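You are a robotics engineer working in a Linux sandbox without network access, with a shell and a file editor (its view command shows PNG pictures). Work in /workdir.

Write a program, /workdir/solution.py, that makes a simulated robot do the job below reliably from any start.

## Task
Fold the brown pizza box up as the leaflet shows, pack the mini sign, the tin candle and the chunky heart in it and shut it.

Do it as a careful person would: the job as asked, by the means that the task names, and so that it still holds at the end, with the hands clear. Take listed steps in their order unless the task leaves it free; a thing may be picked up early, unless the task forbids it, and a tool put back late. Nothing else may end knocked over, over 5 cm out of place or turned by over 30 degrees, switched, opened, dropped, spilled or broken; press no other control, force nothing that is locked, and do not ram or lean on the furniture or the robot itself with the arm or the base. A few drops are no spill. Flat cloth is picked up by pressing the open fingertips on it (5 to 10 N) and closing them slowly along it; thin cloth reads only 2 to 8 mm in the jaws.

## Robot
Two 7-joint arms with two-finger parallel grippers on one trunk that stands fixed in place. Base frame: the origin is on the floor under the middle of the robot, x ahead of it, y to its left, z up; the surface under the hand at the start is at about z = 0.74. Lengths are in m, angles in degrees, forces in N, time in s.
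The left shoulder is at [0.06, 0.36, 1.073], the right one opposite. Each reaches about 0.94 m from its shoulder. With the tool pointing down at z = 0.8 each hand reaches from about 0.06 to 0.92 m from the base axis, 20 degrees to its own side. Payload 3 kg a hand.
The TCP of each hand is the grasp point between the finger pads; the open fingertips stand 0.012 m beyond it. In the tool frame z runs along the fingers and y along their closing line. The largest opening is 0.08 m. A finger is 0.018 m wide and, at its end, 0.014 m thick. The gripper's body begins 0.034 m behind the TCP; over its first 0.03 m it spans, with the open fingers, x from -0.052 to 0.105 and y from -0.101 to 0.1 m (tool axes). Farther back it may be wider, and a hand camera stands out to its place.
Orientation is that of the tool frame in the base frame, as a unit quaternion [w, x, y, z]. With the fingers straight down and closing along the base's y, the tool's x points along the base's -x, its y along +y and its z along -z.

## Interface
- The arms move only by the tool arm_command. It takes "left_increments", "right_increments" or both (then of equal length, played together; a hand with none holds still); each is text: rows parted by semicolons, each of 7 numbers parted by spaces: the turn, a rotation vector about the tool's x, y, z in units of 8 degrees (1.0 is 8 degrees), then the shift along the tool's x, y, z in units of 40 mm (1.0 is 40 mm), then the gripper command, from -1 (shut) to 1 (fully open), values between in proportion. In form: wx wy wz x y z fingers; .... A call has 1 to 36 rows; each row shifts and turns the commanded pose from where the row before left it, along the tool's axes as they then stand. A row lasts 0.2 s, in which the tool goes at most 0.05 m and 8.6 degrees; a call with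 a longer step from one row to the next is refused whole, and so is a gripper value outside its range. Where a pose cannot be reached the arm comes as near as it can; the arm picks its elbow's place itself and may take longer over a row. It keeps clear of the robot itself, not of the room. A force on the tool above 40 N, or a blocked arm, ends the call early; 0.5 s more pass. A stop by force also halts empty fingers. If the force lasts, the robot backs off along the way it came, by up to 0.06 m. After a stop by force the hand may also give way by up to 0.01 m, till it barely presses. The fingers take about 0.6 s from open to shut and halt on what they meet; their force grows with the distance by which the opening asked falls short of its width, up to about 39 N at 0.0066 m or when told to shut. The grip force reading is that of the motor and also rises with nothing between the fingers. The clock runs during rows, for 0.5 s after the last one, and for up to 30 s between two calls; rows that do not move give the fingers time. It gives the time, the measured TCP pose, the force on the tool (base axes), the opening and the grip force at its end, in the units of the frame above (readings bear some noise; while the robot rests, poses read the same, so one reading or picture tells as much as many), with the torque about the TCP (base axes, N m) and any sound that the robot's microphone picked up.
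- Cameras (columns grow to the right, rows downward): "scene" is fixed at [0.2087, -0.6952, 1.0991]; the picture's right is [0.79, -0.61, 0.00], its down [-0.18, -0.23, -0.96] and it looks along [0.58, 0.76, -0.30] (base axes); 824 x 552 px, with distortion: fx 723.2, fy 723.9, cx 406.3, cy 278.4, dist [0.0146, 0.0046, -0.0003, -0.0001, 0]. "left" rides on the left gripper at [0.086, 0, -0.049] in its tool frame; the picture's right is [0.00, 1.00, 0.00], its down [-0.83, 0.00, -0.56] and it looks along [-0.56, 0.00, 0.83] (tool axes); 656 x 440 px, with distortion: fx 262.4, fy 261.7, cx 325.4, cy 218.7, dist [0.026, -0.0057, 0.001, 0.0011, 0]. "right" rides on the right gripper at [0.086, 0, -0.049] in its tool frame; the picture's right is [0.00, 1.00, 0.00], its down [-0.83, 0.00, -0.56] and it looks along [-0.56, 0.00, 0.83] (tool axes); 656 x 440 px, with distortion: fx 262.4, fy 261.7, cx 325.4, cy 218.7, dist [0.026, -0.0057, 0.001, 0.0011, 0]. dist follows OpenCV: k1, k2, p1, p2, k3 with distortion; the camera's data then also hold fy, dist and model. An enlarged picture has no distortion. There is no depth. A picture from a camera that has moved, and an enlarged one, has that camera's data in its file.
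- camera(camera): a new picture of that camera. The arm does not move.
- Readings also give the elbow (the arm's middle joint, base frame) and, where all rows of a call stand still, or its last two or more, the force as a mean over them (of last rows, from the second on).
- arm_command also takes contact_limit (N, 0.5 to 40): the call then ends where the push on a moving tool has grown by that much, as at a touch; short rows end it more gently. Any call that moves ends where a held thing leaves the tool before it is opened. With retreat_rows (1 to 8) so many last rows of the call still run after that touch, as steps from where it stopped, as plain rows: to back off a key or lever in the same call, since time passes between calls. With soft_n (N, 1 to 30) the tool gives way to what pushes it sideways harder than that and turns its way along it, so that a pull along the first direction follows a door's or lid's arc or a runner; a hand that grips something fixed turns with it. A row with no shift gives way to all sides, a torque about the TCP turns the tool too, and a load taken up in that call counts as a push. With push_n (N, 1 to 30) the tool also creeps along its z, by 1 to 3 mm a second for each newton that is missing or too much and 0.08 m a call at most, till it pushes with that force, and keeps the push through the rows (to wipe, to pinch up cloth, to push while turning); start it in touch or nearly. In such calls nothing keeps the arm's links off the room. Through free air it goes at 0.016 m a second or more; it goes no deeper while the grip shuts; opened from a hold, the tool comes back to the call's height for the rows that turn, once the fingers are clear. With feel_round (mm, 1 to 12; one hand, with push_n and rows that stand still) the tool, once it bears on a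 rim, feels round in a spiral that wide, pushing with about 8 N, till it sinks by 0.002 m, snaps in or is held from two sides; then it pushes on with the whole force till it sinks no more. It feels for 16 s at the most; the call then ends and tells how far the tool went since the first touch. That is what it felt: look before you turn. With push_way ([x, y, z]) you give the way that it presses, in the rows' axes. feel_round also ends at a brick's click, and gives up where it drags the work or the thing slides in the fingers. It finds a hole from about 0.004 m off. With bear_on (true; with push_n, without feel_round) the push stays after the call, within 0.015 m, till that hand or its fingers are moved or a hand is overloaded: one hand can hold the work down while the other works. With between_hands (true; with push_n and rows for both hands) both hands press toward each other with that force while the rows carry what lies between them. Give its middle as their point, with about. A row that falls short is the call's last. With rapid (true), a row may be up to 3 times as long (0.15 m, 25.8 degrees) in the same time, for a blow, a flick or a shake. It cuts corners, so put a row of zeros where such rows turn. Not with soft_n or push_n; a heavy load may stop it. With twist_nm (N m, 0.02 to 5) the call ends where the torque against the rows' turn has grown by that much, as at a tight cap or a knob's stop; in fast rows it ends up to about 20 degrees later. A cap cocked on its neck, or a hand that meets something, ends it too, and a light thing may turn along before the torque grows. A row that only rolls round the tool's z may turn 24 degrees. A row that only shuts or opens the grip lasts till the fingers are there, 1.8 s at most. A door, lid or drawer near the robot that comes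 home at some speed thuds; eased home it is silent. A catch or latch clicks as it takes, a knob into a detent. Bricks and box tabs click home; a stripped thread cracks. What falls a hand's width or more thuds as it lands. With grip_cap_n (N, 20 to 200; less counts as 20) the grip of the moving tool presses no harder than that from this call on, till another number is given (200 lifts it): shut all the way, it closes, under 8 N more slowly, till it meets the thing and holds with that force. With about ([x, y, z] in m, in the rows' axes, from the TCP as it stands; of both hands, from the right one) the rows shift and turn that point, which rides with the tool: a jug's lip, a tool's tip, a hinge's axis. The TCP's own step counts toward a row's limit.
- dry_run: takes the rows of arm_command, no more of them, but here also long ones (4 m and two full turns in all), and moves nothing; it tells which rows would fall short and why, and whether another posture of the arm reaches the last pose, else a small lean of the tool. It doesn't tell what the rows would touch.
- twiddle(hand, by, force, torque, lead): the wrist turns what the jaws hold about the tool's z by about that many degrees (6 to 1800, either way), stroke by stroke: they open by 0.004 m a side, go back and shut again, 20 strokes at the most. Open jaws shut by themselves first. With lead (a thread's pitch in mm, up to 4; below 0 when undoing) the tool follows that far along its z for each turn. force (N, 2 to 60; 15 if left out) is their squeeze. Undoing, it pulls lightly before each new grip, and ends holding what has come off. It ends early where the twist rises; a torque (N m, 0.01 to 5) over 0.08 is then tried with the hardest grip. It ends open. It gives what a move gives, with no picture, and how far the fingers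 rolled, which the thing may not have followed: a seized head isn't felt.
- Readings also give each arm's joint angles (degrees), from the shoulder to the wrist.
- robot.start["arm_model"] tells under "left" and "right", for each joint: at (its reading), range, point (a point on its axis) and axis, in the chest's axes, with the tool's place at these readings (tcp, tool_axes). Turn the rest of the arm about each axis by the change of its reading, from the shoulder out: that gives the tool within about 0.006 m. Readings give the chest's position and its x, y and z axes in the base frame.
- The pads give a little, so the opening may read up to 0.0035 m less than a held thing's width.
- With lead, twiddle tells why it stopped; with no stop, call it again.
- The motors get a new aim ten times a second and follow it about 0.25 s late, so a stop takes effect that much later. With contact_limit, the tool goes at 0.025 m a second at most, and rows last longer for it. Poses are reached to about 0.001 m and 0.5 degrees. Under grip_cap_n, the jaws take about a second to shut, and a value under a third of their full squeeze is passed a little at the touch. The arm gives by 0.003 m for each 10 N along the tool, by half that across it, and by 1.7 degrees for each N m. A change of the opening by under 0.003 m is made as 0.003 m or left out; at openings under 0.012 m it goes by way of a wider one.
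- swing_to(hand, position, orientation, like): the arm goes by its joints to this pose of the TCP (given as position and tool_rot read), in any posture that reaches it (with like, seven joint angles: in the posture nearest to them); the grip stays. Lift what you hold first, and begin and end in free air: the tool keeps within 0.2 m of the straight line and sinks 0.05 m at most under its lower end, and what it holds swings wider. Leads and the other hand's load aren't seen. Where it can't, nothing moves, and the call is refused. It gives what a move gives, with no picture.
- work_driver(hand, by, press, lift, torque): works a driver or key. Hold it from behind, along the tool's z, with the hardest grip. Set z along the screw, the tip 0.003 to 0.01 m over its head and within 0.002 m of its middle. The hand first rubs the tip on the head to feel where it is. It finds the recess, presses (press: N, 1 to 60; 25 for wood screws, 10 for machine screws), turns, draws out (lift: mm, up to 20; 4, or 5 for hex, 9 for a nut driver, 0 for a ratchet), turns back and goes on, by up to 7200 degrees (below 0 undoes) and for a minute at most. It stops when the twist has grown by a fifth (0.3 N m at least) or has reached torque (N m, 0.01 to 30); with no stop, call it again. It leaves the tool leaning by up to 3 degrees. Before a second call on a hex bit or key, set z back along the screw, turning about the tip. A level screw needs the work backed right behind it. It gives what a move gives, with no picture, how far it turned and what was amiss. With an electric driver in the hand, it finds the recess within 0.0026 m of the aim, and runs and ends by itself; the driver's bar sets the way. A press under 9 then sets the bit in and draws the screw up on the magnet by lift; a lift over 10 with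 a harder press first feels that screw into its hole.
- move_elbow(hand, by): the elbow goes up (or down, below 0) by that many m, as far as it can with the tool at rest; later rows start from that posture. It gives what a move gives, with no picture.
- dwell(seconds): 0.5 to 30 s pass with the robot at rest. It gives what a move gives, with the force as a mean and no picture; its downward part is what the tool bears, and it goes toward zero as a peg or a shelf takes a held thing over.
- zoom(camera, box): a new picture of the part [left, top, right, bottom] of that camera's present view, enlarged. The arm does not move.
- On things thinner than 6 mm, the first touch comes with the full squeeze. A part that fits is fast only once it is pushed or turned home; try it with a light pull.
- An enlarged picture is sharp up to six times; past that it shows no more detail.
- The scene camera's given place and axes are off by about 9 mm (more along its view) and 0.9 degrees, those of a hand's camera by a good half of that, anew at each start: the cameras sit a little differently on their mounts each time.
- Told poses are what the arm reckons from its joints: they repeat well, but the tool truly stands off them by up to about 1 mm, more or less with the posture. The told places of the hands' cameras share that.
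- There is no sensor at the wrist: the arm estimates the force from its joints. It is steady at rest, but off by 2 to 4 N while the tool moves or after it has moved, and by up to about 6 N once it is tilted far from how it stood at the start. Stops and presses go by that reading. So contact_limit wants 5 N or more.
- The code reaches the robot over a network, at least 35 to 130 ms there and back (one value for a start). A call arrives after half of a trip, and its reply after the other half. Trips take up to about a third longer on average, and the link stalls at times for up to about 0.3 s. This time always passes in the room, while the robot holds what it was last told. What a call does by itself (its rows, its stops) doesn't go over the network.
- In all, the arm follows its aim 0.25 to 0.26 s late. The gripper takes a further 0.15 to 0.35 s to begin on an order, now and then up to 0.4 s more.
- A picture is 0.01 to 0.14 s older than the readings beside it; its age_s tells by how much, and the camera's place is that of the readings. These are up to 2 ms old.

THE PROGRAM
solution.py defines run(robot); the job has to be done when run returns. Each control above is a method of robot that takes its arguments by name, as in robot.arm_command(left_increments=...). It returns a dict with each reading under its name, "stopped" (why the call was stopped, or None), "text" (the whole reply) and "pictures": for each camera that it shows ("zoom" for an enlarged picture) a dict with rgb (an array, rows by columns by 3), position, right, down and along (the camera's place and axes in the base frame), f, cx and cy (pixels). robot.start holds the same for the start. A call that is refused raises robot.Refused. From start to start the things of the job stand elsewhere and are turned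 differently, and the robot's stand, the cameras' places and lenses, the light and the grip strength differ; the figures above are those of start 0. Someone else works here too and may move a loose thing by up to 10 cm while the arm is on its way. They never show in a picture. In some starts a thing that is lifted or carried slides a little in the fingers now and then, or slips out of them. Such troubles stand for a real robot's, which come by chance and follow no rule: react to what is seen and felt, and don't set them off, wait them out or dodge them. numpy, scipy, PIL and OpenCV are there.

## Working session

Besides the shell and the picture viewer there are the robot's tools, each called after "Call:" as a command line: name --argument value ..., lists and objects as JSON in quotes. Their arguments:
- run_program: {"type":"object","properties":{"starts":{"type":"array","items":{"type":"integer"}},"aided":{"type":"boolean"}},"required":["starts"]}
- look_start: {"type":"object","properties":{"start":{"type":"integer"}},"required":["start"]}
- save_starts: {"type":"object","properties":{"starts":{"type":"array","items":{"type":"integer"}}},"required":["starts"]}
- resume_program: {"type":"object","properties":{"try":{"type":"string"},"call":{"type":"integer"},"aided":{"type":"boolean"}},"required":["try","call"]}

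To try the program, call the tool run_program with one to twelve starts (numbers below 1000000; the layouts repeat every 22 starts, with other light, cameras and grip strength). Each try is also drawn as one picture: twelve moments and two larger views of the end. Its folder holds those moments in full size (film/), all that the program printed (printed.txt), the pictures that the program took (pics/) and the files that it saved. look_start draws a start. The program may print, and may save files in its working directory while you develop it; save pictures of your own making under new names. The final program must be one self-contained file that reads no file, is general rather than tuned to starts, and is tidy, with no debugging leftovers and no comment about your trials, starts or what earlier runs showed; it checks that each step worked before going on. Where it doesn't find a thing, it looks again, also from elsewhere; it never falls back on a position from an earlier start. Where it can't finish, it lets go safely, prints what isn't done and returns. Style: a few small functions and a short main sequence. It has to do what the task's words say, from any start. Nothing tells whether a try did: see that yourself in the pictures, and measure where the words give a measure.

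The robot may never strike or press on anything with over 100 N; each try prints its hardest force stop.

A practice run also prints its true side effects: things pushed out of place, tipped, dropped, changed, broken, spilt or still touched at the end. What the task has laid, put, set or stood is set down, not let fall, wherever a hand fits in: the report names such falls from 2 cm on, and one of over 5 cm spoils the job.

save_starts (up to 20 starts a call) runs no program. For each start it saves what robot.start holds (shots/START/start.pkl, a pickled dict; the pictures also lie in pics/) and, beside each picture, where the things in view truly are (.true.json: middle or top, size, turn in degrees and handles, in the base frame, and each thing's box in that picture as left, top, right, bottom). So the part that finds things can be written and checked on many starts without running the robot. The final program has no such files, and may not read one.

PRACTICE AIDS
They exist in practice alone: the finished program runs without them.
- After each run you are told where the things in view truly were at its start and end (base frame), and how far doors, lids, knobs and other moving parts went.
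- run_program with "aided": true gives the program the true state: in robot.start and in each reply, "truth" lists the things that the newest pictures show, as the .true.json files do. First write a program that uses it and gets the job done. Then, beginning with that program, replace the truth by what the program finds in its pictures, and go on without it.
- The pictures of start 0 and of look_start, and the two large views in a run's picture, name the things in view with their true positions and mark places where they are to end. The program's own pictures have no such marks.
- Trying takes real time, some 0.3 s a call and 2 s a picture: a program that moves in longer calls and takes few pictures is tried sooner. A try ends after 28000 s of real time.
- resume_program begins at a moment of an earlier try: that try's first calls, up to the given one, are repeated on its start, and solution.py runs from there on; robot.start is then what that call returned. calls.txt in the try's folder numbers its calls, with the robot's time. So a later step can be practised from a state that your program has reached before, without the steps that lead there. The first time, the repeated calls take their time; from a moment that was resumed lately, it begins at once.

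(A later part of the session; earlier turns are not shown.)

```bash
cd /workdir && sed -n 420,800p solution.py
```

```text
    def __init__(self, views, box):
        maps = np.array([view.plan(view.rgb, XS, YS, 0) for view in views])
        maps[:, distances(box.outlines()) <= 12] = np.nan
        # The last two views look back over the edge, and are judged as one.
        across = self.lines(np.hstack(maps[-2:, :, abs(YS + 40) < 380])[None], 40) * (XS < box.at(0, -80)[0])
        if across.max() < 0.1:
            raise Stopped("the table's edge was not seen")
        self.near = np.average(XS, weights=across ** 2 * (abs(XS - XS[across >= max(0.1, across.max() / 2)].max() + 2) < 7))
        along = self.lines(maps[:, abs(XS - self.near - 200) < 185].swapaxes(1, 2), 10)
        rights = np.arange(YS[0], YS[-1] - self.WIDTH)
        both = np.interp(rights, YS, along) * np.interp(rights + self.WIDTH, YS, along)
        if both.max() < 0.02:
            raise Stopped("the table's sides were not seen")
        self.right, self.left = rights[both.argmax()] + vec(0, self.WIDTH)

    @staticmethod
    def lines(maps, least):
        """For each row of the maps, the change of colour across most of it, in the view that shows it best."""
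        steps = norm(maps[:, 2:] - maps[:, :-2], axis=-1)
        return np.pad(np.max([[np.percentile(row[row > 0], 35) if (row > 0).sum() > least else 0 for row in rows] for rows in steps], 0), 1)

    def holds(self, P, margin=0):
        return (P[..., 0] > self.near + margin) & (P[..., 1] > self.right + margin) & (P[..., 1] < self.left - margin)


def find_leaflet(views, box, table):
    """Points all over the front and the ends of the wedge that the leaflet forms as it leans back from its lower edge."""
    where = table.holds(grid(XS, YS), 10) & (abs(XS - table.near - 400) < 130)[:, None] & (distances(box.outlines()) > 4)
    printed = [np.maximum(above(view.plan(view.white, XS, YS, 5), 1), view.plan(view.brown, XS, YS, 5)) for view in views]
    foot, score = match(np.nan_to_num(np.fmin.reduce(printed)) * where, XS, YS, [vec(*rect(0, 24, -210, 210))], range(-30, 31, 2), 28, (400, 0))
    if score < 0.4:
        raise Stopped('the leaflet was not seen')
    return np.array([foot.at(x, y, z) for x in range(0, 136, 6) for y in range(-216, 217, 12) for z in range(2 * x * (abs(y) < 216), 2 * x + 1, 12)])


def find_box(views, angles, yaw):
    """Roughly where the box is, within a quarter turn of `yaw`, from the brown that is seen."""
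    footprint = [outline[:, :2] for outline in Box(0, 0, 0, angles).outlines() if outline[:, 2].max() < TOP + 70]
    frame, _ = match(common(views, 'brown', XS, YS, 3), XS, YS, footprint, yaw + np.arange(-90, 90, 3), 20)
    return Box(*frame.o[:2], frame.yaw, angles)


def guess_angles(views, box, table, expected):
    """Bend these creases and slide the box lengthwise, so that its silhouette best covers what looks like card."""
    evidence = [view.card(table) for view in views]

    def support(bent):
        surprise = sum(abs(bent.angles[crease] - angle) for crease, angle in expected.items())
        # Packed items that show speak against a lid over them.
        return sum((view.silhouette(bent) * e + view.silhouette(bent, ['lid']) * np.minimum(e, 0)).sum() for view, e in zip(views, evidence)) - 2 * surprise

    sprung, unchanged = ({crease: 0.55 * angle for crease, angle in expected.items()}, {crease: box.angles.get(crease, 0) for crease in expected})
    box = max([box.bent(angles).moved(box.sub(0, y, 0)) for angles in (expected, sprung, unchanged) for y in range(-36, 37, 12)], key=support)
    for crease in expected:
        box = max(box, *[box.bent({crease: angle}) for angle in range(0, 111, 10)], key=support)
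    return box


def edge_marks(view, box, reach):
    """Points on the box's silhouette, panel by panel, with where their edge is seen and the way across it."""
    mask, steps, marks = view.silhouette(box), np.arange(-reach - 2, reach + 2.1, 0.5), []
    for name, face in box.faces():
        points, sides = along_outline(face, 5)
        uv = view.pixel(box.panel(name, points))
        along = view.pixel(box.panel(name, points + 0.01 * sides)) - uv
        across = along[:, ::-1] * (1, -1) / (norm(along, axis=1, keepdims=True) + 1e-9)
        cover = view.read(mask, uv[:, None] + across[:, None] * vec(-4, -2, 2, 4)[:, None])
        across *= np.where(cover[:, :1] > 0.5, 1, -1)
        warmth, brown = (view.read(image, uv[:, None] + across[:, None] * steps[:, None]) for image in (view.warmth, view.brown))
        fall = np.nan_to_num((warmth[:, :-8] - warmth[:, 8:]) * (brown[:, :-8] - brown[:, 8:] > 0.4))
        weights = np.fmax(-np.diff(warmth), 0) ** 2 * (abs(np.arange(len(steps) - 1) - fall.argmax(1)[:, None] - 3.5) < 5)
        seen = uv + across * (weights @ (steps[1:] - 0.25) / (weights.sum(1) + 1e-9))[:, None]
        keep = (abs(cover @ (1, 1, -1, -1)) == 2) & np.isfinite(warmth).all(1) & (fall.max(1) > 0.1)
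        if keep.any():
            marks.append((view, name, points[keep], seen[keep], across[keep]))
    return marks


def fit_box(views, box, creases=(), mounts=(), share=0.7):
    """Fit the box's place, these creases and these camera mounts to the edges seen. None unless this share of them agrees."""
    x = start = vec(*box.o[:2], box.yaw, *[box.angles[crease] for crease in creases], *np.ravel(mounts))
    spread = vec(20, 20, 5, *[4] * len(creases), *[0.5, 0.5, 0.5, 5, 5, 7, 1] * len(mounts))

    def state(x):
        for mount, value in zip(mounts, x[3 + len(creases):].reshape(-1, 7)):
            mount[:] = value
        return Box(*x[:3], {**box.angles, **dict(zip(creases, x[3:]))})

    def misses(x):
        now = state(x)
        return np.concatenate([[], *[((view.pixel(now.panel(name, points)) - seen) * across).sum(1) + view.mount[6]
                                     for view, name, points, seen, across in marks]])

    for reach in (14, 10, 6, 6):
        marks = [mark for view in views for mark in edge_marks(view, state(x), reach)]
        x = least_squares(lambda x: np.r_[np.arctan(misses(x) * 4 / reach) * reach / 4, (x - start) / spread], x, x_scale=spread, max_nfev=8).x
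    agree = abs(misses(x)) < 2
    return state(x) if agree.sum() > max(70, share * len(agree)) else None


class Item:
    """A thing to pack. It is gripped across its own y axis, and looks the same when turned by `period`."""

    def __init__(self, name, colour, outline, height, width, period, spot):
        self.name, self.colour, self.outline, self.height = name, colour, np.array(outline), height
        self.width, self.period, self.spot, self.frame = width, period, spot, None

    def points(self, frame):
        rim = along_outline(self.outline, 8)[0]
        return np.c_[np.tile(rim, (2, 1)), np.repeat((self.height - 12, self.height), len(rim))] @ frame.R.T + frame.o

    def gone(self, views):
        """Whether bare table shows where the item was."""
        top = np.array([[self.frame.at(*p, self.height) for p in along_outline(0.7 * self.outline, 4)[0]]])
        own, brown = (vec(*[view.read(getattr(view, colour), view.pixel(top)).mean() for view in views]) for colour in (self.colour, 'brown'))
        return ((own < 1) & (brown < 0.2)).any() and not (own > 1).any()

    def best_match(self, views, xs, ys, yaws, flank=()):
        """Where the item's top matches best, be it in light or in shade; None if it is not clearly seen."""
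        lettering = np.ones((int(2.5 / (xs[1] - xs[0])) * 2 + 1,) * 2)
        plan = cv2.morphologyEx(common(views, self.colour, xs, ys, self.height), cv2.MORPH_CLOSE, lettering)
        matches = [match(above(plan, level), xs, ys, [self.outline], yaws, 10, flank, 2) for level in (0.7, 0.85, 1, 1.12)]
        frame, score = max(matches, key=lambda found: found[1])
        return frame if score > 0.64 else None

    def find(self, views, table):
        """Look for the item all over the table; True if it is seen."""
        xs, ys = np.arange(table.near - 20, table.near + 530, 2.5), np.arange(table.right - 20, table.left + 20, 2.5)
        frame = self.best_match(views, xs, ys, range(0, self.period, 6))
        if frame:
            self.frame = frame
            self.sight(min(views, key=lambda view: norm(view.eye - frame.o)), 70)
        return bool(frame)

    def sight(self, view, around=150):
        """Place the item exactly from one close view, in which its flanks show too; True if it is seen."""
        frame = self.frame
        for reach, cell in ((around, 2), (60, 0.7)):
            xs, ys = (np.arange(-reach, reach, cell) + frame.o[i] for i in (0, 1))
            yaws = range(0, self.period, 6) if cell > 1 else frame.yaw + np.arange(-6, 6.1, 1.5) * (self.period > 1)
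            frame = self.best_match([view], xs, ys, yaws, (view.eye - frame.o)[:2] * self.height / (view.eye[2] - TOP))
            if not frame:
                return False
        self.frame = frame
        return True

    def patch(self, views, box):
        """What shows of the item in or beside the box, however it lies: its points at the height where the views agree best."""
        xs, ys = (np.arange(-110, 110, 2.0) + self.frame.o[i] for i in (0, 1))
        patches = []
        for z in range(16, 66, 3):
            points = grid(xs, ys, [TOP + z])[:, :, 0]
            level = np.where(abs(box.local(points)[..., :2]).max(2) < 84, 0.7, 1)
            labels, count = ndimage.label(ndimage.binary_closing(common(views, self.colour, xs, ys, z) > level, iterations=2))
            patches += [points[labels == label] for label in range(1, count + 1) if 100 < (labels == label).sum() < 1500]
        return max(patches, key=lambda points: len(points) * (200 + points[0, 2] - TOP), default=None)


def things_to_pack():
    """The items, each with its place in the box and the heading of the hand that sets it there."""
    a = np.arange(0, 360, 10)
    heart = np.c_[28 * sin(a) ** 3, 1.76 * (2.5 + 13 * cos(a) - 5 * cos(2 * a) - 2 * cos(3 * a) - cos(4 * a))]
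    return [Item('mini sign', 'white', rect(-45, 45, -25, 25), 22, 49.3, 180, (-28, 19, 270)),
            Item('tin candle', 'white', 25.5 * np.c_[cos(a), sin(a)], 32, 52.7, 1, (42, 25, 360)),
            Item('chunky heart', 'red', heart, 20, 48.8, 360, (26, -47, 90))]


# ------------------------------------------------------------------ keeping track

# Where the left and the right hand look from: x, y, height of the fingertips, heading.
OVER_TABLE = (((520, 200, 280, 180), (520, -240, 280, 180)), ((690, 340, 280, 90), (690, -390, 280, 270)))
OVER_BLANK = (((10, 150, 230, 90), (10, -300, 230, 270)),)
OVER_TRAY = (((0, 90, 240, 90), (-150, -160, 250, 180)),)
OVER_STATION = (((-70, 20, 240, 180), (170, -30, 240, 360)),)
# With the elbows out, the wrists keep clear of each other when the hands work side by side.
ELBOWS_UP, ELBOWS_OUT = (-14, 12, 11, 113, -2, 55, -92), (-70, 38, 78, 112, -42, 66, -84)
# With the elbow level, a hand close to its shoulder can lean toward it.
ELBOW_LEVEL = (-74, 72, 95, 105, -70, 90, -58)


class Job:
    """The hands, and what is known of the table and the things on it."""

    def __init__(self, robot):
        self.robot = robot
        self.hands = self.left, self.right = Hand(robot, 'left'), Hand(robot, 'right')
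        self.left.other, self.right.other = self.right, self.left
        self.items, self.packed, self.locked = things_to_pack(), [], {}
        self.box = self.table = self.leaflet = self.station = None
        self.stances = OVER_BLANK

    def view(self, hand):
        view = View(self.robot.camera(camera=hand.name)['pictures'][hand.name], hand.mount)
        if self.leaflet is not None:
            view.hide(self.leaflet)
        return view

    def views(self, frame, stances, aside=0):
        """Pictures from these stances; with `aside`, from so much higher and farther out."""
        views = []
        for pair in stances:
            ways = {}
            for hand, (x, y, z, heading) in zip(self.hands, pair):
                ways[hand] = hand.path([hand.above(z + aside), frame.tool(x, y + aside * hand.side, z + aside, heading)])
            with suppress(Stopped):
                play(ways)
            views += [self.view(hand) for hand in self.hands]
        return views

    def find_blank(self, views):
        """The flat blank, which also shows how the cameras sit. Only a close fit of its edges tells which way round it lies."""
        mounts = [hand.mount for hand in self.hands]
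        for yaw in (0, 180):
            box = fit_box(views, find_box(views, {}, yaw), mounts=mounts, share=0.88)
            if box:
                return box
            for mount in mounts:
                mount[:] = 0

    def survey(self):
        """Find the blank, the table, the leaflet and the items."""
        for aside in (0, 40, -40, 80):
            views = self.views(ROOM, OVER_TABLE, aside)
            self.box = self.find_blank(views)
            with suppress(Stopped):
                if self.box:
                    self.table = Table(views, self.box)
                    self.leaflet = find_leaflet(views, self.box, self.table)
                    break
        else:
            raise Unfinished('the blank, the table and the leaflet were not all found')
        for view in views:
            view.hide(self.leaflet)
        for item in self.items:
            self.search(item, views)

    def search(self, item, views=()):
        """Find the item in these views, or else in new ones."""
        for aside in (0, -70, 60, -120, None):
            if views and any(item.find(some, self.table) for some in (views, *zip(views))):
                return
            if aside is not None:
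                views = self.views(ROOM, OVER_TABLE, aside if self.stances is OVER_BLANK else abs(aside))
        raise Unfinished('the %s was not found' % item.name)

    def look(self, expected):
        """See where the box is now and how it is bent, given the creases that should have changed. Check on the items."""
        for aside in (0, 70, 130):
            views = self.views(self.box, self.stances, aside)
            seen = (self.measure(views, self.box, expected)
                    or self.measure(views, find_box(views, self.box.bent(expected).angles, self.box.yaw), expected))
            if seen:
                self.box = seen
                for item in self.items:
                    if item not in self.packed and item.gone(views):
                        self.search(item, views)
                return
        raise Unfinished('the box was not recognised')

    def measure(self, views, place, expected):
        """The box as these views show it. The creases are judged a second time once its place is known well."""
        for _ in range(2):
            box = place and guess_angles(views, self.box.moved(place), self.table, expected)
            place = box and fit_box(views, box, [crease for crease in box.angles if crease not in self.locked])
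        return place

    def let_go(self):
        """Open what is gripped and take both hands off the work, the one that pushed first."""
        for hand in sorted(self.hands, key=lambda hand: -norm(hand.way_out)):
            with suppress(Stopped):
                if hand.w < 45 and hand.width > 1:
                    hand.jaws(80 if hand.w else min(80, hand.width + 25))
                if hand.way_out.any():
                    hand.leave(hand.way_out)
            with suppress(Stopped):
                hand.leave(vec(0, 0, max(0, TOP + 130 - hand.p[2])))
            hand.way_out = np.zeros(3)

    def stand_back(self, posture):
        """Wait high up, each hand on its own side."""
        goals = {hand: ROOM.tool(660, 30 + 400 * hand.side, 260, 180 - 90 * hand.side) for hand in self.hands}
        with suppress(Stopped):
            play({hand: hand.path([hand.above(260), goal]) for hand, goal in goals.items()})
        for hand, (p, R, _) in goals.items():
            if norm(hand.p - p) > 10 or abs(hand.read('joint angles') - posture)[:3].max() > 20:
                hand.swing(p, R, posture)


# ------------------------------------------------------------------ carrying

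# Where the card and the hands come near the table during the folding, in the box's frame.
WORKROOM = [rect(-150, 150, -305, 190), rect(0, 185, 35, 115), rect(0, 172, -300, -240), rect(-95, 95, 0, 205),
            rect(-33, 33, 0, 285), rect(-150, 135, -392, 0), rect(-30, 70, -425, 0)]
# The same while the blank is squared up.
PUSHROOM = [rect(-108, 108, 160, 190), rect(-148, 148, -256, -226)]


# The hand's body, camera and wrist as boxes in the tool's frame, drawn out upward over the last of its way down.
HAND = [((-30, -101, -190), (30, 101, -34)), ((-52, -30, -200), (105, 30, -50)), ((-50, -50, -380), (50, 50, -100))]


class Grip:
    """How a hand holds an item: its heading in the item's frame, and its lean about and across the closing line."""

    MARGIN = 6

    def __init__(self, hand, item, heading, pitch=0, roll=0):
        self.hand, self.item, self.heading, self.pitch, self.roll = hand, item, heading, pitch, roll
        self.opening, self.height, self.penalty = item.width + 22, max(9, item.height - 19), 3 * abs(pitch) + 6 * abs(roll)

    def pose(self, frame, z=0, width=None):
        z += self.height + 0.3 * abs(self.roll)
        return frame.sub(0, 0, self.heading).tool(0, 0, z, 0, (-self.pitch, self.roll), self.opening if width is None else width)

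    def holds(self):
        return self.hand.w == 0 and abs(self.hand.width - self.item.width) < 8

    def clearance(self, frame, obstacles):
        """How far the hand stays off the obstacles; zero if it is out of reach or would meet the table."""
        p, R, w = self.pose(frame)
        to_shoulder = (self.hand.shoulder - p) @ R + (0, 0, 210)
        boxes = vec(*HAND, ((-9, -w / 2 - 15, -34), (9, w / 2 + 15, 12)))
        if np.hypot(norm(to_shoulder[:2]) - 88, to_shoulder[2]) > 705 or p[2] + (boxes * R[2]).min(1).sum(1).min() < TOP + 2:
            return 0
        points = ((obstacles[obstacles[:, 2] > TOP + 7] - p) @ R)[:, None]
        return norm(points - np.clip(points, boxes[:, 0], boxes[:, 1]), axis=-1).min()

    def cost(self, obstacles):
        frame = self.item.frame
        room, twist = self.clearance(frame, obstacles), abs(self.hand.angles(self.pose(frame)[1])[0] - 180 + 60 * self.hand.side)
        if room < self.MARGIN or twist > 170:
            return np.inf
        return self.penalty + 500 / (min(room, 35) - self.MARGIN + 1) + twist / 20 + abs(frame.o[1] - self.hand.shoulder[1]) / 5


class Touch(Grip):
    """The shut fingertips just over the item's top, to slide it out of a place where it cannot be gripped."""

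    def __init__(self, hand, item, heading, pitch, roll):
        super().__init__(hand, item, heading, pitch, roll)
        self.opening, self.height, self.penalty = 0, item.height + 4 + 9 * sin(abs(pitch)), 250 + abs(pitch) + abs(roll)


class Snatch(Grip):
    """A grip across the patch that shows of a fallen item."""

    MARGIN = 1

    def __init__(self, hand, item, patch, heading, opening, depth):
        super().__init__(hand, item, heading)
        _, across, z = abs(item.frame.sub(0, 0, heading).local(patch)).max(0)
        self.opening, self.height = opening, max(12, z - depth)
        self.penalty = 8 * across - 2 * opening - 10 * depth if opening > 2 * across + 10 else np.inf

    def holds(self):
        return self.hand.w == 0 and self.hand.width > 15


def obstacles_to(job, item):
    card = [along_outline(outline, 8)[0] for outline in job.box.outlines()]
    return np.concatenate([job.leaflet, *card, *[other.points(other.frame) for other in job.items if other is not item]])


def gap(points, obstacles):
    """How far things on the table are from these points, seen from above."""
    return cdist(points[:, :2], obstacles[obstacles[:, 2] < TOP + 40, :2]).min()


def way_to(job, hand, pose, z):
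    """The way, at the height z, to above a pose, by a lane that is clear of both the leaflet and the lid."""
    (x, y, _), R, w = pose
    lane = job.table.near + 115
    return [(vec(*hand.p[:2], z), None, None), (vec(lane, hand.p[1], z), None, None), (vec(lane, y, z), R, w), (vec(x, y, z), R, w)]


def ways_to_take(job, item):
    grips = product(range(0, 360, 15 if item.period == 1 else 180), (0, -8, 8, -16, 16, -24, 24, 32, 40, 46), (0, 5, -5, 10, -10))
    touches = product(range(0, 360, 20), (0, -15, -28, 15, 30, 45, 60), (0, -20, 20))
    return [kind(hand, item, *stance) for kind, stances in ((Grip, grips), (Touch, touches)) for stance in stances for hand in job.hands]
```

```bash
cd /workdir && sed -n 800,1130p solution.py
```

```text
def choose_grip(job, item, options):
    """The plainest of these that is within reach and clear of other things."""
    obstacles = obstacles_to(job, item)
    costs = vec(*[grip.cost(obstacles) for grip in options])
    for grip in [options[i] for i in costs.argsort()[:60] if costs[i] < np.inf]:
        pose = grip.pose(item.frame)
        if grip.hand.can(*way_to(job, grip.hand, pose, TOP + 260)[:3], (pose[0] - 100 * pose[1][:, 2], None, None), pose):
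            return grip
    raise Unfinished('the %s is out of reach' % item.name)


def sight(job, grip, frame):
    """Look at the item from just behind the grip; True if it is seen."""
    p, R, _ = grip.pose(frame)
    grip.hand.go((p - 100 * R[:, 2], R, 80))
    grip.item.frame = frame
    return grip.item.sight(job.view(grip.hand))


def clearest(job, item, shifts):
    """The first of these shifts of the item that keeps it on the table and well off other things."""
    obstacles = obstacles_to(job, item)

    def room(d):
        points = np.concatenate([item.points(item.frame) + share * d for share in np.linspace(0.2, 1, 9)])
        return min(20, gap(points, obstacles)) * job.table.holds(item.frame.o + d, 30)

    return max(shifts, key=room)


def slide_nearer(job, grip):
    """Press on the item's top and draw it toward the shoulder."""
    item, hand = grip.item, grip.hand
    inward = (hand.shoulder - item.frame.o) * (1, 1, 0)
    d = clearest(job, item, [turn(0, 0, bearing) @ inward * 55 / norm(inward) for bearing in (0, 15, -15, 30, -30, 45, -45, 60, -60)])
    hand.touch(12)
    hand.shift(vec(0, 0, -3.5))
    hand.shift(d, step=4)
    hand.leave(vec(0, 0, 30))
    sight(job, grip, Frame(*(item.frame.o + d)[:2], item.frame.yaw)) or job.search(item)


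def pick(job, item):
    """Take hold of the item, which may not be where it was seen last. Gives the grip."""
    confirmed = False
    for _ in range(9):
        job.stand_back(ELBOWS_UP)
        grip, known = choose_grip(job, item, ways_to_take(job, item)), item.frame
        hand = grip.hand
        hand.go(*way_to(job, hand, grip.pose(known), TOP + 260)[:3])
        # Against the leaflet, an item may not stand out from close by. It is then enough to find it twice in one place.
        if not (sight(job, grip, known) or confirmed):
            job.search(item)
            confirmed = norm(item.frame.o - known.o) < 8
            continue
        confirmed = False
        turned = (item.frame.yaw - known.yaw + item.period / 2) % item.period - item.period / 2
        item.frame = Frame(*item.frame.o[:2], known.yaw + turned)
        if norm(item.frame.o - known.o) < 15 and abs(turned) < 12:
            p, R, w = grip.pose(item.frame)
            hand.go((p - 40 * R[:, 2], R, w))
            if not hand.go((p, R, w), step=5, contact_limit=10):
                if isinstance(grip, Touch):
                    slide_nearer(job, grip)
                    continue
                hand.jaws(0)
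                if abs(hand.width - item.width) < 2.5:
                    return grip
                hand.jaws(80)
            hand.go((p - 100 * R[:, 2], R, 80))
    raise Unfinished('the %s could not be gripped' % item.name)


def lower(job, grip, frame, level):
    """Carry the item over what stands in its way and lower it until it touches. Gives how much too high that is."""
    hand, grip.roll = grip.hand, 0
    p, R, w = grip.pose(frame, level, 0)
    clear = 62 if job.box.angles else 42
    hand.go(*way_to(job, hand, (p, R, w), p[2] - level + clear), step=25, swing=6)
    if not grip.holds():
        raise Stopped('the %s has slipped' % grip.item.name)
    hand.go((p + vec(0, 0, 5), R, w), step=5, contact_limit=8) or hand.touch(45)
    return hand.pose()[0][2] - p[2]


def release(job, grip, frame, slack):
    """Let go of the item, and see where it is. One that was taken standing on its edge is laid flat with a finger."""
    hand, item = grip.hand, grip.item
    item.frame = frame
    hand.shift(vec(0, 0, 0.5))
    if hand.width < (item.height + item.width) / 2:
        hand.jaws(80)
        hand.shift(vec(0, 0, TOP + 38 - hand.point()[2]))
        hand.shift(clearest(job, item, [s * hand.R[:, 1] * (60, 60, 0) for s in (1, -1)]), step=5)
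    else:
        hand.jaws(hand.width + slack)
    hand.shift(-70 * hand.R[:, 2], step=20)
    sight(job, grip, frame) or job.search(item)


def route(job):
    """The places on the box's way to its station. The open blank is dragged there as it lies, and then squared up."""
    stop = job.station.sub(0, -137, job.box.yaw - job.station.yaw).sub(0, 137, 0)
    direct = job.locked or (abs(stop.o - job.box.o)[:2] < (25, 12)).all()
    return [job.box, job.station] if direct else [job.box, stop, job.station]


def workroom(job):
    """The map of distances from where no item may stand: round the folding station, and on the box's way there."""
    places = route(job)
    legs = [[start.toward(end, share) for share in np.linspace(0, 1, 15)] for start, end in zip(places, places[1:])]
    polygons = [outline for leg in legs for frame in leg for outline in job.box.moved(frame).outlines()]
    for frames, shapes in (([job.station], WORKROOM), (legs[-1], PUSHROOM)):
        polygons += [np.array([frame.at(*corner) for corner in shape]) for frame in frames for shape in shapes]
    return distances(polygons)


def least(plan, points):
    return plan[tuple(np.clip(cells(points).round().astype(int), 0, np.subtract(plan.shape, 1)).T)].min()


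def parking_place(job, grip):
    """The nearest place out of the way to set the item down on, and the tilt to do it with.

    It is best taken later with an upright hand. Where room is short, the hand tilts a little to reach further."""
    item, hand, obstacles, room = grip.item, grip.hand, obstacles_to(job, grip.item), workroom(job)
    places = grid(XS, YS)[::2, ::2]
    places = places[job.table.holds(places, 24) & (room[::2, ::2] > 30) & (norm(places - hand.shoulder[:2], axis=-1) < 815)]
    costs = norm(places - item.frame.o[:2], axis=1) + 10 * np.maximum(norm(places - hand.shoulder[:2], axis=1) - 765, 0)
    options = sorted((cost + abs(by) / 2, *place, item.frame.yaw + by) for cost, place in zip(costs, places) for by in range(-180, 180, 20))
    for margin, tilt in ((25, 0), (15, 0), (9, 0), (9, -8), (9, 8)):
        held, later = Grip(hand, item, grip.heading, grip.pitch + tilt), Grip(hand, item, grip.heading, tilt)
        for frame in (Frame(*pose) for _, *pose in options):
            points = item.points(frame)
            if (least(room, points) > 13 and job.table.holds(points, -5).all() and gap(points, obstacles) > margin + 10
                    and held.clearance(frame, obstacles) > margin and later.clearance(frame, obstacles) > margin
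                    and hand.can(*way_to(job, hand, held.pose(frame), TOP + 70), held.pose(frame))):
                return frame, tilt
    return item.frame, 0


def park(job, grip):
    frame, tilt = parking_place(job, grip)
    grip.pitch += tilt
    lower(job, grip, frame, 0)
    release(job, grip, frame, 20)


def retrieve(job, hand, item):
    """Lift out an item that has fallen into the box or against it, and set it on the table."""
    for _ in range(3):
        views = []
        for heading in (-90, 0, 90):
            hand.go(hand.above(170), ROOM.tool(*item.frame.o[:2], 170, 180 - 60 * hand.side + heading))
            views.append(job.view(hand))
        for view, other in product(views, job.packed):
            view.hide(other.points(other.frame))
        patch = item.patch(views, job.box)
        if patch is None:
            return
        item.frame = Frame(*cv2.minAreaRect(patch[:, :2].astype(np.float32))[0], 0)
        stances = product(range(0, 360, 10), (80, 72, 64, 54, 44), (14, 9, 4))
        grip = choose_grip(job, item, [Snatch(hand, item, patch, *stance) for stance in stances])
        p, R, w = grip.pose(item.frame)
        hand.go((p - 100 * R[:, 2], R, w), (p - 50 * R[:, 2], R, w))
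        hand.go((p, R, w), step=4, contact_limit=7)
        hand.jaws(0)
        if grip.holds():
            return park(job, grip)
        hand.jaws(w)


def recover(job, hand, item):
    """Deal with an item that has left the fingers: near the box, it may have fallen into it."""
    print('The %s slipped from the fingers; looking for it again.' % item.name)
    if job.locked and norm((hand.p - job.box.o)[:2]) < 170:
        item.frame = Frame(*hand.p[:2], 0)
        hand.jaws(80)
        with suppress(Unfinished):
            retrieve(job, hand, item)


def carry(job, item, put):
    """Pick the item and put it somewhere. If that goes wrong, set it aside or let go of it low, and find it again."""
    with suppress(Stopped):
        grip = pick(job, item)
        with suppress(Stopped):
            return put(job, grip)
        if grip.holds():
            with suppress(Stopped):
                return park(job, grip)
            grip.hand.touch(90)
        else:
            recover(job, grip.hand, item)
    job.let_go()
    job.search(item)


def make_room(job):
    """Move the items that are in the way of the folding."""
    for _ in range(14):
        room = workroom(job)
        blocking = [item for item in job.items if least(room, item.points(item.frame)) < 6]
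        if not blocking:
            return
        carry(job, min(blocking, key=lambda item: item.frame.o[0]), park)
    raise Unfinished('there is no room to fold the box')


def put_in_box(job, grip):
    """Set the item on its spot in the box. One that is held askew, or meets something, is set aside for a new grip."""
    item, (x, y, heading) = grip.item, grip.item.spot
    frame = job.box.sub(x, y, heading - grip.heading)
    if grip.pitch or lower(job, grip, frame, 3) > 9:
        return park(job, grip)
    release(job, grip, frame, 7)


def pack(job, item):
    for _ in range(14):
        carry(job, item, put_in_box)
        job.look({})
        x, y, _ = job.box.local(item.points(item.frame)).T
        if abs(x).max() < 80 and -88 < y.min() and y.max() < 78:
            return job.packed.append(item)
    raise Unfinished('the %s is not in the box' % item.name)


# ------------------------------------------------------------------ folding

FRONT = {'front wall': 89.3, 'wall top': 90, 'inner wall': 89.3}
TRAY = {**FRONT, 'far side': 89, 'near side': 89, 'far front ear': 90, 'near front ear': 90}


def hold(hand, box, x, y, heading, lean=0, width=80, z=3):
    """Press the fingertips on the card and keep pressing, so that the box stays put."""
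    hand.enter(box.tool(x, y, z + 3 + 9 * sin(lean), heading, lean * vec(cos(heading), sin(heading)), width))
    hand.touch()
    out = (hand.p - hand.shoulder) * (1, 1, 0)
    hand.go((hand.p - 2.4 * out / norm(out), None, None), STILL, STILL, STILL, push=vec(0, 0, -28), bear_on=True)


class Pad:
    """A hand that works a panel with the pad of its outer finger. The crease's frame has x pointing outward."""

    def __init__(self, hand, crease, v, heading, slant):
        self.hand, self.crease, self.v, self.slant = hand, crease, v, slant
        self.A = attitude(heading, slant * cos(heading), slant * sin(heading))
        hand.way_out = crease.R @ vec(25, 0, 0)

    def tip(self, width):
        return vec(9 * np.sign(self.slant), np.sign(self.A[0, 1]) * width / 2, 12)

    def stance(self, angle, under):
        """The lean and the opening that keep the rest of the hand clear at this angle of the panel."""
        return np.interp(angle, (40, 135), (20 if under else 3, 22)), np.interp(angle, (45, 100), (80, 45))

    def pose(self, u, z, angle=0, under=False):
        lean, width = self.stance(angle, under)
        R = self.crease.R @ turn(0, lean, 0) @ self.A
        return self.crease.at(u, self.v, z) - R @ self.tip(width), R, width

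    def where(self):
        return self.crease.local(self.hand.point(*self.tip(self.hand.width)))


class Flank(Pad):
    """The same with the flanks of both fingers."""

    def __init__(self, hand, crease, v):
        super().__init__(hand, crease, v, 0, 0)

    def tip(self, width):
        return vec(-9, 0, 12)

    def stance(self, angle, under):
        return np.interp(angle, (8, 55), (0, 20)), 14


def bite(pad, length, force):
    """Set the fingertip on the table beside the panel's edge and push against the edge. Gives the table's level."""
    pad.hand.go(pad.pose(length + 4, 5))
    pad.hand.touch()
    level = pad.where()[2]
    pad.hand.shift(pad.crease.R @ vec(-9, 0, 0), step=0.6, contact_limit=7)
    pad.hand.go(*[STILL] * 6, push=pad.crease.R @ vec(-force, 0, -4))
    return level


def lift_edge(pad, length):
    """Raise a flat panel's edge by friction, so that it stays a little up and a fingertip gets under it."""
    hand, R = pad.hand, pad.crease.R
    hand.enter(pad.pose(length + 4, 5))
    for force in (15, 17, 19, 21):
        level = bite(pad, length, force)
        (u, _, z), start = pad.where(), hand.p
        first, last = np.degrees(np.arcsin(np.clip([(z - level) / length, 21 / length], 0, 1)))
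        arc = [length * vec(cos(a) - cos(first), 0, sin(a) - sin(first)) for a in np.linspace(first, last, 9)[1:]]
        hand.go(*[(start + R @ d, None, None) for d in arc], push=R @ vec(-force, 0, 0))
        slipped = u + arc[-1][0] - pad.where()[0]
        hand.leave(R @ vec(22 + max(slipped, 0), 0, 0))
        if slipped < 4:
            return
        hand.go(pad.pose(length + 4, 12))
    raise Stopped("the fingertip kept slipping off the panel's edge")


def bend(pad, length, now, top, overhangs=False):
    """Carry a panel from the angle `now` round to `top`, and ease it back to where it comes to rest."""
    hand, under, offset = pad.hand, overhangs or now > 14, 0

    def at(angle):
        lean = pad.stance(angle, under)[0]
        lap = np.interp(angle, (35, 70), (12 if under else 4, 8))
        r, lower = (length, lap) if angle < 90 - lean else (length - lap, 0)
        u = r * cos(angle) + 1.5 * sin(angle) - lower * sin(lean) - np.interp(angle, (35, 90), (3, 0) if under else (0, -5))
        z = r * sin(angle) + 1.5 - 1.5 * cos(angle) - lower * cos(lean)
        p, R, w = pad.pose(u, z if overhangs or not under else max(z, 3), angle, under)
        return p + offset, R, w

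    if under:
        hand.enter(pad.pose(length + 8, -12 if overhangs else 5, 0, under))
        hand.go(at(0 if overhangs else 10), step=8)
    else:
        lift_edge(pad, length)
        bite(pad, length, 15)
        offset = hand.p - at(4)[0]
    hand.go(*[at(a) for a in np.r_[np.arange(8, 50, 5), np.linspace(53, top - 15, 12), np.linspace(top - 14, top, 12)]], STILL, STILL, STILL)
    hand.go(*[at(a) for a in np.linspace(top, 0.55 * top - 6, 7)])
```

```bash
cd /workdir && sed -n 1130,1470p solution.py
```

```text
# The sides are bent nearly flat, so that they spring back to upright.
def fold_far_side(left, right, box):
    hold(right, box, -30, -30, 235, 20)
    bend(Pad(left, box.sub(86.6, 0, 0), 48, 94, 12), 48, box.angles.get('far side', 0), 173)


def fold_near_side(left, right, box):
    hold(left, box, 20, 55, 90)
    bend(Pad(right, box.sub(-86.6, 0, 180), 68, 90, 15), 48, 0, 173, overhangs=True)


def sweep_ear(hand, box, ear, heading, lean, top):
    """Swing an ear inward with the shut fingers, which just touch its outer face all the way."""
    s, e = np.sign(PANELS[ear][3][0][0]), PANELS[ear][2][1]
    corners = grid((9, -9), (14, -14), (0, -25)).reshape(-1, 3) @ attitude(heading, *lean).T
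    way = []
    for angle in (-60, -45, -30, -20, *np.linspace(-10, top, 17)):
        angles = {PANELS[ear][0]: 88, ear: angle}
        spot, outward = carried(ear, angles, 111 * s, e * np.interp(angle, (-60, -10), (116, 132.2))), -folded(ear, angles)[0][:, 2]
        tip, level = vec(*spot[:2], 25), outward * (1, 1, 0)
        way.append(box.tool(*(tip - level * ((tip + corners - spot) @ outward).min() / (level @ outward)), heading, lean, 0))
    hand.enter(way[0], height=90, aside=0)
    hand.go(*way[1:], STILL, *way[-2:10:-2])
    hand.shift(vec(0, 0, 65))


def fold_front_ears(left, right, box):
    hold(right, box, 0, -175, 270)
    for ear in ('far front ear', 'near front ear'):
        sweep_ear(left, box, ear, 90, (0, 15), 150)


def strip_point(wall, kink, r=191.5):
    """A point of the inner wall's outer face, with the front wall raised by `wall` and its top bent by `kink`."""
    inner = min(14, kink / 2)
    return carried('inner wall', {'front wall': wall, 'wall top': kink - inner, 'inner wall': inner}, 0, r)


def crease_front(left, right, box):
    """Bend the front strip at its top. Each round leaves its end higher, so that the next has a safer hold."""
    hold(right, box, 0, -70, 270)
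    pad = Pad(left, box.sub(0, 91.5, 90), -6, 90, -6)
    left.enter(pad.pose(104, 5))
    for rest, *stages in (((0, 0), (4, 8), (6, 17), (2, 8)), ((0, 2), (4, 10), (7, 22), (8, 32), (3, 18)),
                          ((1, 6), (4, 14), (8, 26), (13, 38), (19, 50), (25, 58), (14, 38))):
        bite(pad, 100, 13)
        origin = left.p + left.R @ pad.tip(80) - box.R @ strip_point(*rest)
        leans = [box.R @ turn(-0.6 * wall, 0, 0) @ box.R.T @ left.R for wall, _ in stages]
        left.go(*[(origin + box.R @ strip_point(*stage) - R @ pad.tip(80), R, None) for stage, R in zip(stages, leans)], step=4)
        left.leave(left.way_out)


def roll_front(left, right, box):
    """Roll the front strip over the ears with one finger, while the other raises the front wall from behind."""
    def curl(wall, kink, width=0, lean=18):
        point = strip_point(wall, kink) - 13 * vec(0, sin(18), cos(18)) if wall + kink < 72 else strip_point(wall, kink, 178.5)
        return box.tool(0, *point[1:], 180, (0, lean), width, (0, -width / 2 - 14, 10))

    def astride(y, z, width, lean):
        return box.tool(0, y, z, 180, (0, lean), width, (0, width / 2, 12))

    hold(right, box, 0, -70, 270)
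    left.enter(box.tool(0, 198, 13, 180, (0, 18), 0, (0, -14, 10)), height=110, aside=0)
    left.go(curl(6, 26), curl(18, 45), curl(30, 58, 14, 25), curl(45, 65, 44, 38), step=4, swing=4)
    raised, pressed = astride(95.5, 42, 40, 40), astride(94.5, 41, 40, 14)
    left.go(astride(134, 35, 44, 40), astride(126, 32, 44, 40), astride(112, 38, 42, 40), raised, step=4)
    # The first press sets the sides upright, and easing off lets the ears slip back against the front wall.
    left.go(pressed, STILL, raised, STILL, pressed, swing=4)
    # The inner wall may jam on the ears; each new push then works it further down.
    down = [astride(94, 35, 37, 14), astride(93, 27, 32, 15), astride(93, 16, 28, 18)]
    if left.go(*down, step=2, contact_limit=20) and all(left.go(down[-1], step=1, contact_limit=26) for _ in range(4)):
        raise Stopped('the ears are in the way of the inner wall')
    right.leave(vec(0, 0, 75))
    right.shift(vec(0, -150, 45))
    lock_front(left, box)


def lock_front(left, box):
    """Squeeze the inner wall against the front wall, and press its tabs into their slots with the palm."""
    def pinch(width, lean=0, z=11):
        return box.tool(0, 80, z + 10 * sin(lean), 180, (0, lean), width)

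    left.go(pinch(28, -3, 15), pinch(28), swing=3)
    left.jaws(0)
    for tries_left in range(5, -1, -1):
        if left.width < 10.5:
            break
        if not tries_left:
            raise Stopped('the inner wall is stuck')
        # Rocking the hand lifts the tabs over the base.
        left.go(pinch(0, 8), STILL, STILL, pinch(0), STILL, STILL, swing=3)
    left.jaws(8)
    left.touch(8)
    left.press(15)
    # The jaws only just hold the wall, and each change of their opening lets it slip down between them.
    clicks = left.clicks
    for width in (7, 8) * 4:
        if left.clicks < clicks + 2:
            left.go((None, None, width), *[STILL] * 5, push=vec(0, 0, -30))
    left.go((None, None, 12), *[STILL] * 5, push=vec(0, 0, -30))


def fold_back_ears(left, right, box):
    hold(left, box, 0, 85.5, 90, z=52)
    for ear, lean in (('far back ear', -10), ('near back ear', 6)):
        sweep_ear(right, box, ear, 270, (lean, -20), 176)


# The wings are bent no further than needed: it is their spring against the side walls that holds the lid shut.
def fold_far_wing(left, right, box):
    hold(left, box, -20, -203, 141, 22, 60)
    bend(Pad(right, box.sub(82, 0, 0), -271, 270, 18), 40.3, box.angles.get('far wing', 0), 104)


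def fold_near_wing(left, right, box):
    hold(left, box, 18, -167, 88, 22, 65)
    bend(Pad(right, box.sub(-82, 0, 180), 270, 90, 10), 40.3, 0, 104, overhangs=True)


def fold_flap(left, right, box):
    hold(left, box, 0, -178, 98, 19)
    bend(Flank(right, box.sub(0, -312.5, -90), 25), 39.2, box.angles.get('flap', 0), 170)


def pinch_front(left, box):
    left.enter(box.tool(0, 88, 28, 180, width=36), 90, 0)
    left.jaws(0)
    if not 6 < left.width < 14:
        raise Stopped('the front wall is not between the fingers')


def lid_point(wall, lid, r=312.5):
    return carried('lid', {'back wall': wall, 'lid': lid}, 0, -r)


def lift_lid(left, right, box):
    """Lift the lid by its flap, which bends the back wall enough for a finger to get under the lid."""
    def at(angle, width=None):
        lean = angle * 0.47
        p = lid_point(angle, 0, 312.5 + min(4, angle / 2)) + 1.5 * vec(0, sin(angle), cos(angle)) + 11 * vec(0, sin(lean), cos(lean))
        return box.tool(0, *p[1:], 180, (0, lean), width)

    now = box.angles.get('back wall', 0)
    pinch_front(left, box)
    left.press(10, bear_on=True)
    right.enter(at(now, 30), 90, 0)
    right.jaws(0)
    if right.width < 1:
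        raise Stopped('the flap is not between the fingers')
    right.go(*[at(a) for a in np.r_[np.arange(now + 4, 68, 4), 68, np.arange(62, 16, -4)]])
    right.jaws(30)


def raise_back(left, right, box):
    """Push the lid over with the flank of the shut fingers, so that the back wall stays raised."""
    def at(total):
        lid = np.interp(total, (now, now + 15, 90, 138), (box.angles['lid'], 5, 5, 53))
        # The fingers reach only a little below the lid's end at first, which keeps the hand's body off the flap.
        lap = np.interp(total, (15, 58, 75, 150), (19, 14, 30, 50))
        p = lid_point(total - lid, lid) - lap * vec(0, -sin(28), cos(28)) if total < 62 else lid_point(total - lid, lid, 312.5 - lap)
        return box.tool(0, *p[1:], 270, (0, -28), 0, (-9, 0, 12))

    left.enter(box.tool(0, 86.5, 60, 90, (0, 30), 0, (-9, 0, 12)), 90)
    left.touch(14)
    left.press(20, bear_on=True)
    now = box.angles['back wall'] + box.angles['lid']
    p, R, w = at(now)
    right.way_out = box.R @ vec(0, -40, 0)
    right.enter((p + right.way_out, R, w), 130)
    right.go((p, R, w), step=8)
    right.go(*[at(a) for a in np.r_[np.arange(now, 138, 3), 138, np.arange(132, 44, -6)]])


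def slide_tray(left, right, box, goal):
    pinch_front(left, box)
    p, R = goal.at(*box.local(left.p)), goal.R @ box.R.T @ left.R
    left.shift(vec(0, 0, 1))
    left.go((p + vec(0, 0, 1), R, None), (p, R, None), STILL, step=8, swing=2)
    left.jaws(36)


# ------------------------------------------------------------------ shutting

def at_wing(box, hand, wall, lid, wing, out):
    """The hand's shut fingers at the outer face of the wing on its side, `out` away from it."""
    s = -hand.side
    name, heading, lean = ('far wing', 375, (36, -4)) if s > 0 else ('near wing', 165, (-36, -4))
    corner = min(grid((9, -9), (14, -14), [12]).reshape(-1, 3), key=lambda c: s * (attitude(heading, *lean) @ c)[0])
    spot = carried(name, {'back wall': wall, 'lid': lid, name: wing}, 109 * s, -274.7)
    return box.tool(*(spot + vec(s * out, 0, 0)), heading, lean, 0, corner)


def tuck_wings(left, right, box):
    """Carry the lid forward by its wings, squeeze them in, and lower them inside the side walls."""
    wall, lid = box.angles['back wall'], box.angles['lid']
    left.swing(left.p, left.R, ELBOW_LEVEL)
    for hand in (left, right):
        p, R, w = at_wing(box, hand, wall, lid, 40, 40)
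        hand.way_out = box.R @ vec(-40 * hand.side, 0, 0)
        hand.go(hand.above(280), (p + vec(0, 0, 100), R, w), (p, R, w))
    # The hold is light until the lid stands upright: a tight one would drag the box along.
    stages = [vec(wall, lid, 40, 40)]
    for rows, *stage in ((4, wall, lid, 40, 2), (5, wall, lid, 66, -1.5), (20, 78, 33, 66, -1.5), (7, 85, 36, 95, -3),
                         (4, 88, 46, 95, -3), (9, 88, 71, 95, -3), (2, 88, 71, 95, 8), (1, 88, 71, 95, 30)):
        stages += list(np.linspace(stages[-1], stage, rows + 1)[1:])
    play({hand: [at_wing(box, hand, *stage) for stage in stages] for hand in (left, right)})


def press_lid(left, right, box):
    """Bring the lid down, with the flap pushed in behind the front wall."""
    def on_lid(total):
        return box.tool(20, *lid_point(88, total - 88, 263)[1:], 270, (0, -20), 0, (-9, 0, 12))

    def at_flap(y, z):
        return box.tool(-30, y, z, 90, (0, 32), 0, (-9, 0, 12))

    right.go(on_lid(135), on_lid(150))
    right.go(on_lid(164), STILL, step=5)
    left.go(at_flap(115, 140), at_flap(113, 67))
    left.go(at_flap(76, 67), STILL, step=6)
    right.go(on_lid(171), STILL, step=4)
    left.go(at_flap(100, 70), at_flap(104, 110), step=10)
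    right.go(on_lid(176), on_lid(182), STILL, step=4)
    right.shift(vec(0, 0, 10), step=3)


# ------------------------------------------------------------------ the job

def drag(left, right, box, goal):
    """Slide the open blank with a fingertip of each hand pressed on it."""
    spots = {left: (-20, 65, (4, 5)), right: (0, -260, (-15, -12))}
    for hand, (x, y, lean) in spots.items():
        hand.enter(box.tool(x, y, 9, 180, lean, 0))
        hand.touch(14)
    count = int(max(norm(box.at(x, y) - goal.at(x, y)) for x, y, _ in spots.values()) / 5) + 2
    frames = [box.toward(goal, share) for share in np.linspace(0, 1, count + 1)]
    play({hand: [(hand.p + frame.at(x, y) - box.at(x, y), hand.R, 0) for frame in frames] for hand, (x, y, _) in spots.items()}, push_n=6)


def square_up(left, right, box, goal):
    """Turn and shift the open blank into line by pushing its edges with the fingertips, just above the table."""
    goal = goal.sub(0, goal.local(box.at(0, -80))[1] + 80, 0)
    edges = {left: (82.5, 175), right: (122.3, -241)}
    wanted = [box.local(goal.at(0, y))[0] for _, y in edges.values()]
    # A push at one end moves the other end the opposite way, which the side to push from has to allow for.
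    sides = dict(zip(edges, np.where(vec([2.2, 0.84], [0.84, 3.8]) @ wanted > 0, -1, 1)))

    def beside(hand, frame, gap, z=1.7):
        (x, y), s = edges[hand], sides[hand]
        stretch = max(0, norm((box.at(s * x, y) - hand.shoulder)[:2]) - 765) / 3
        return frame.tool(s * (x + gap), y, z, 180, (-3 * s - stretch, 0), 0, (9 * s, 0, 12))

    for hand in edges:
        hand.enter(beside(hand, box, 6, 8))
    frames = [box.toward(goal, share) for share in np.linspace(0, 1, int(max(np.abs(wanted)) / 5) + 3)]
    play({hand: [beside(hand, box, 6, 4), beside(hand, box, 6), beside(hand, box, 3), *[beside(hand, frame, 0) for frame in frames + [goal]],
                 beside(hand, goal, 4), beside(hand, goal, 4, 20)] for hand in edges})


def attempt(job, posture, move, *args):
    """Make a move with both hands, and take them off the work however it went."""
    with suppress(Stopped):
        job.stand_back(posture)
        move(job.left, job.right, job.box, *args)
    job.let_go()


def align(job, slack):
    """Bring the box to within `slack` of its station."""
    for _ in range(10):
        if job.stances is OVER_BLANK:
            make_room(job)
        if all((abs(job.box.at(0, y) - job.station.at(0, y))[:2] < (slack, 3 * slack)).all() for y in (0, -270)):
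            return
        _, goal, *beyond = route(job)
        attempt(job, ELBOWS_UP, slide_tray if job.locked else drag if beyond else square_up, goal)
        job.box = job.box.moved(goal)
        job.look({})
    raise Unfinished('the box could not be moved into place')


def fold(job, move, expected, done, slack=25):
    """Make a move until the creases' angles are seen to be as `done` wants them. It should leave them as `expected`."""
    for tries_left in range(4, -1, -1):
        if done(defaultdict(float, job.box.angles)):
            return
        if tries_left:
            align(job, slack)
            attempt(job, ELBOWS_OUT, move)
            job.look(expected)
    raise Unfinished('"%s" did not work' % move.__name__.replace('_', ' '))


def fold_tray(job):
    table = job.table
    job.station = Frame(table.near + 93, min(np.clip(table.right + 480, 110, 140), table.left - 220), 0)
    fold(job, fold_far_side, {'far side': 88, 'far front ear': -34, 'far back ear': -34}, lambda a: a['far side'] > 78, slack=6)
    fold(job, fold_near_side, {'near side': 88, 'near front ear': -34, 'near back ear': -34}, lambda a: a['near side'] > 70)
    fold(job, fold_front_ears, {'far front ear': 72, 'near front ear': 72}, lambda a: min(a['far front ear'], a['near front ear']) > 45)
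    fold(job, crease_front, {'wall top': 21, 'front wall': 4, 'inner wall': 0}, lambda a: carried('inner wall', a, 0, 191.5)[2] > 18)
    fold(job, roll_front, FRONT, lambda a: a['front wall'] > 75 and job.left.clicks + job.right.clicks >= 2)
    job.box, job.locked = job.box.bent(TRAY), TRAY
    fold(job, fold_back_ears, {'far back ear': 90, 'near back ear': 90}, lambda a: min(a['far back ear'], a['near back ear']) > 45)


def fold_lid(job):
    fold(job, fold_far_wing, {'far wing': 50}, lambda a: a['far wing'] > 36)
    fold(job, fold_near_wing, {'near wing': 50}, lambda a: a['near wing'] > 36, slack=15)
    fold(job, fold_flap, {'flap': 88}, lambda a: a['flap'] > 65)
    fold(job, lift_lid, {'back wall': 15, 'lid': 0}, lambda a: a['back wall'] + a['lid'] > 8)
    job.stances = OVER_TRAY
    fold(job, raise_back, {'back wall': 42, 'lid': 19}, lambda a: a['back wall'] > 28)


def pack_items(job):
    job.station, job.stances = Frame(job.table.near + 76, np.interp(job.table.near, (455, 555), (-30, 45)), -60), OVER_STATION
    align(job, 12)
    for item in job.items:
        pack(job, item)


def shut_lid(job):
    wings = {'far wing': 88, 'near wing': 88}
    fold(job, tuck_wings, {'lid': 70, 'back wall': 87, **wings}, lambda a: a['back wall'] + a['lid'] > 135)
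    fold(job, press_lid, {'lid': 91, 'back wall': 90, 'flap': 94, **wings},
         lambda a: a['back wall'] + a['lid'] > 174 and a['flap'] > 12 and min(map(a.get, wings)) > 65, slack=np.inf)


def run(robot):
    job = Job(robot)
    steps = [('find the things', Job.survey), ('fold the tray', fold_tray), ('fold the lid and the back wall', fold_lid),
             ('pack the items', pack_items), ('shut the lid', shut_lid)]
    try:
        while steps:
            steps[0][1](job)
            steps.pop(0)
    except (Unfinished, Stopped, robot.Refused) as trouble:
        print('Not done: %s (%s).' % (', '.join(name for name, _ in steps), trouble))
    job.let_go()
```

```bash
cd /workdir && ls | head -30; ls -d */165* 2>/dev/null | head -20; d=$(ls -d */165_start114 | head -1); echo $d; ls $d; sed -n 66,90p $d/calls.txt | cut -c1-200
```

```text
dev
dev_134
dev_141
dev_161
dev_165
pics
runs
shots
solution.py
start0
runs/165_start110
runs/165_start111
runs/165_start112
runs/165_start113
runs/165_start114
runs/165_start115
runs/165_start116
runs/165_start117
runs/165_start118
runs/165_start119
runs/165_start120
runs/165_start123
runs/165_start114
calls.txt
film
film.png
pics
printed.txt
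solution.py
66 155.3 s arm_command
67 157.2 s arm_command
68 159.8 s arm_command
69 159.9 s camera
70 160.1 s camera
71 164.6 s arm_command
72 165.6 s swing_to
73 169.0 s arm_command
74 171.7 s arm_command
75 173.1 s arm_command
76 177.0 s arm_command
77 178.2 s arm_command
78 179.2 s arm_command
79 181.1 s arm_command
80 182.9 s arm_command
81 185.5 s arm_command
82 185.6 s camera
83 185.8 s camera
84 190.1 s arm_command
85 191.4 s swing_to
86 194.8 s arm_command
87 197.5 s arm_command
88 198.9 s arm_command
89 202.8 s arm_command
90 203.8 s arm_command
```

```bash
cd /workdir && cat > solution.py <<'EOF'
def run(robot):
    print(robot.start['stopped'], robot.start['text'][:900])
EOF
```

```text
(no output)
```

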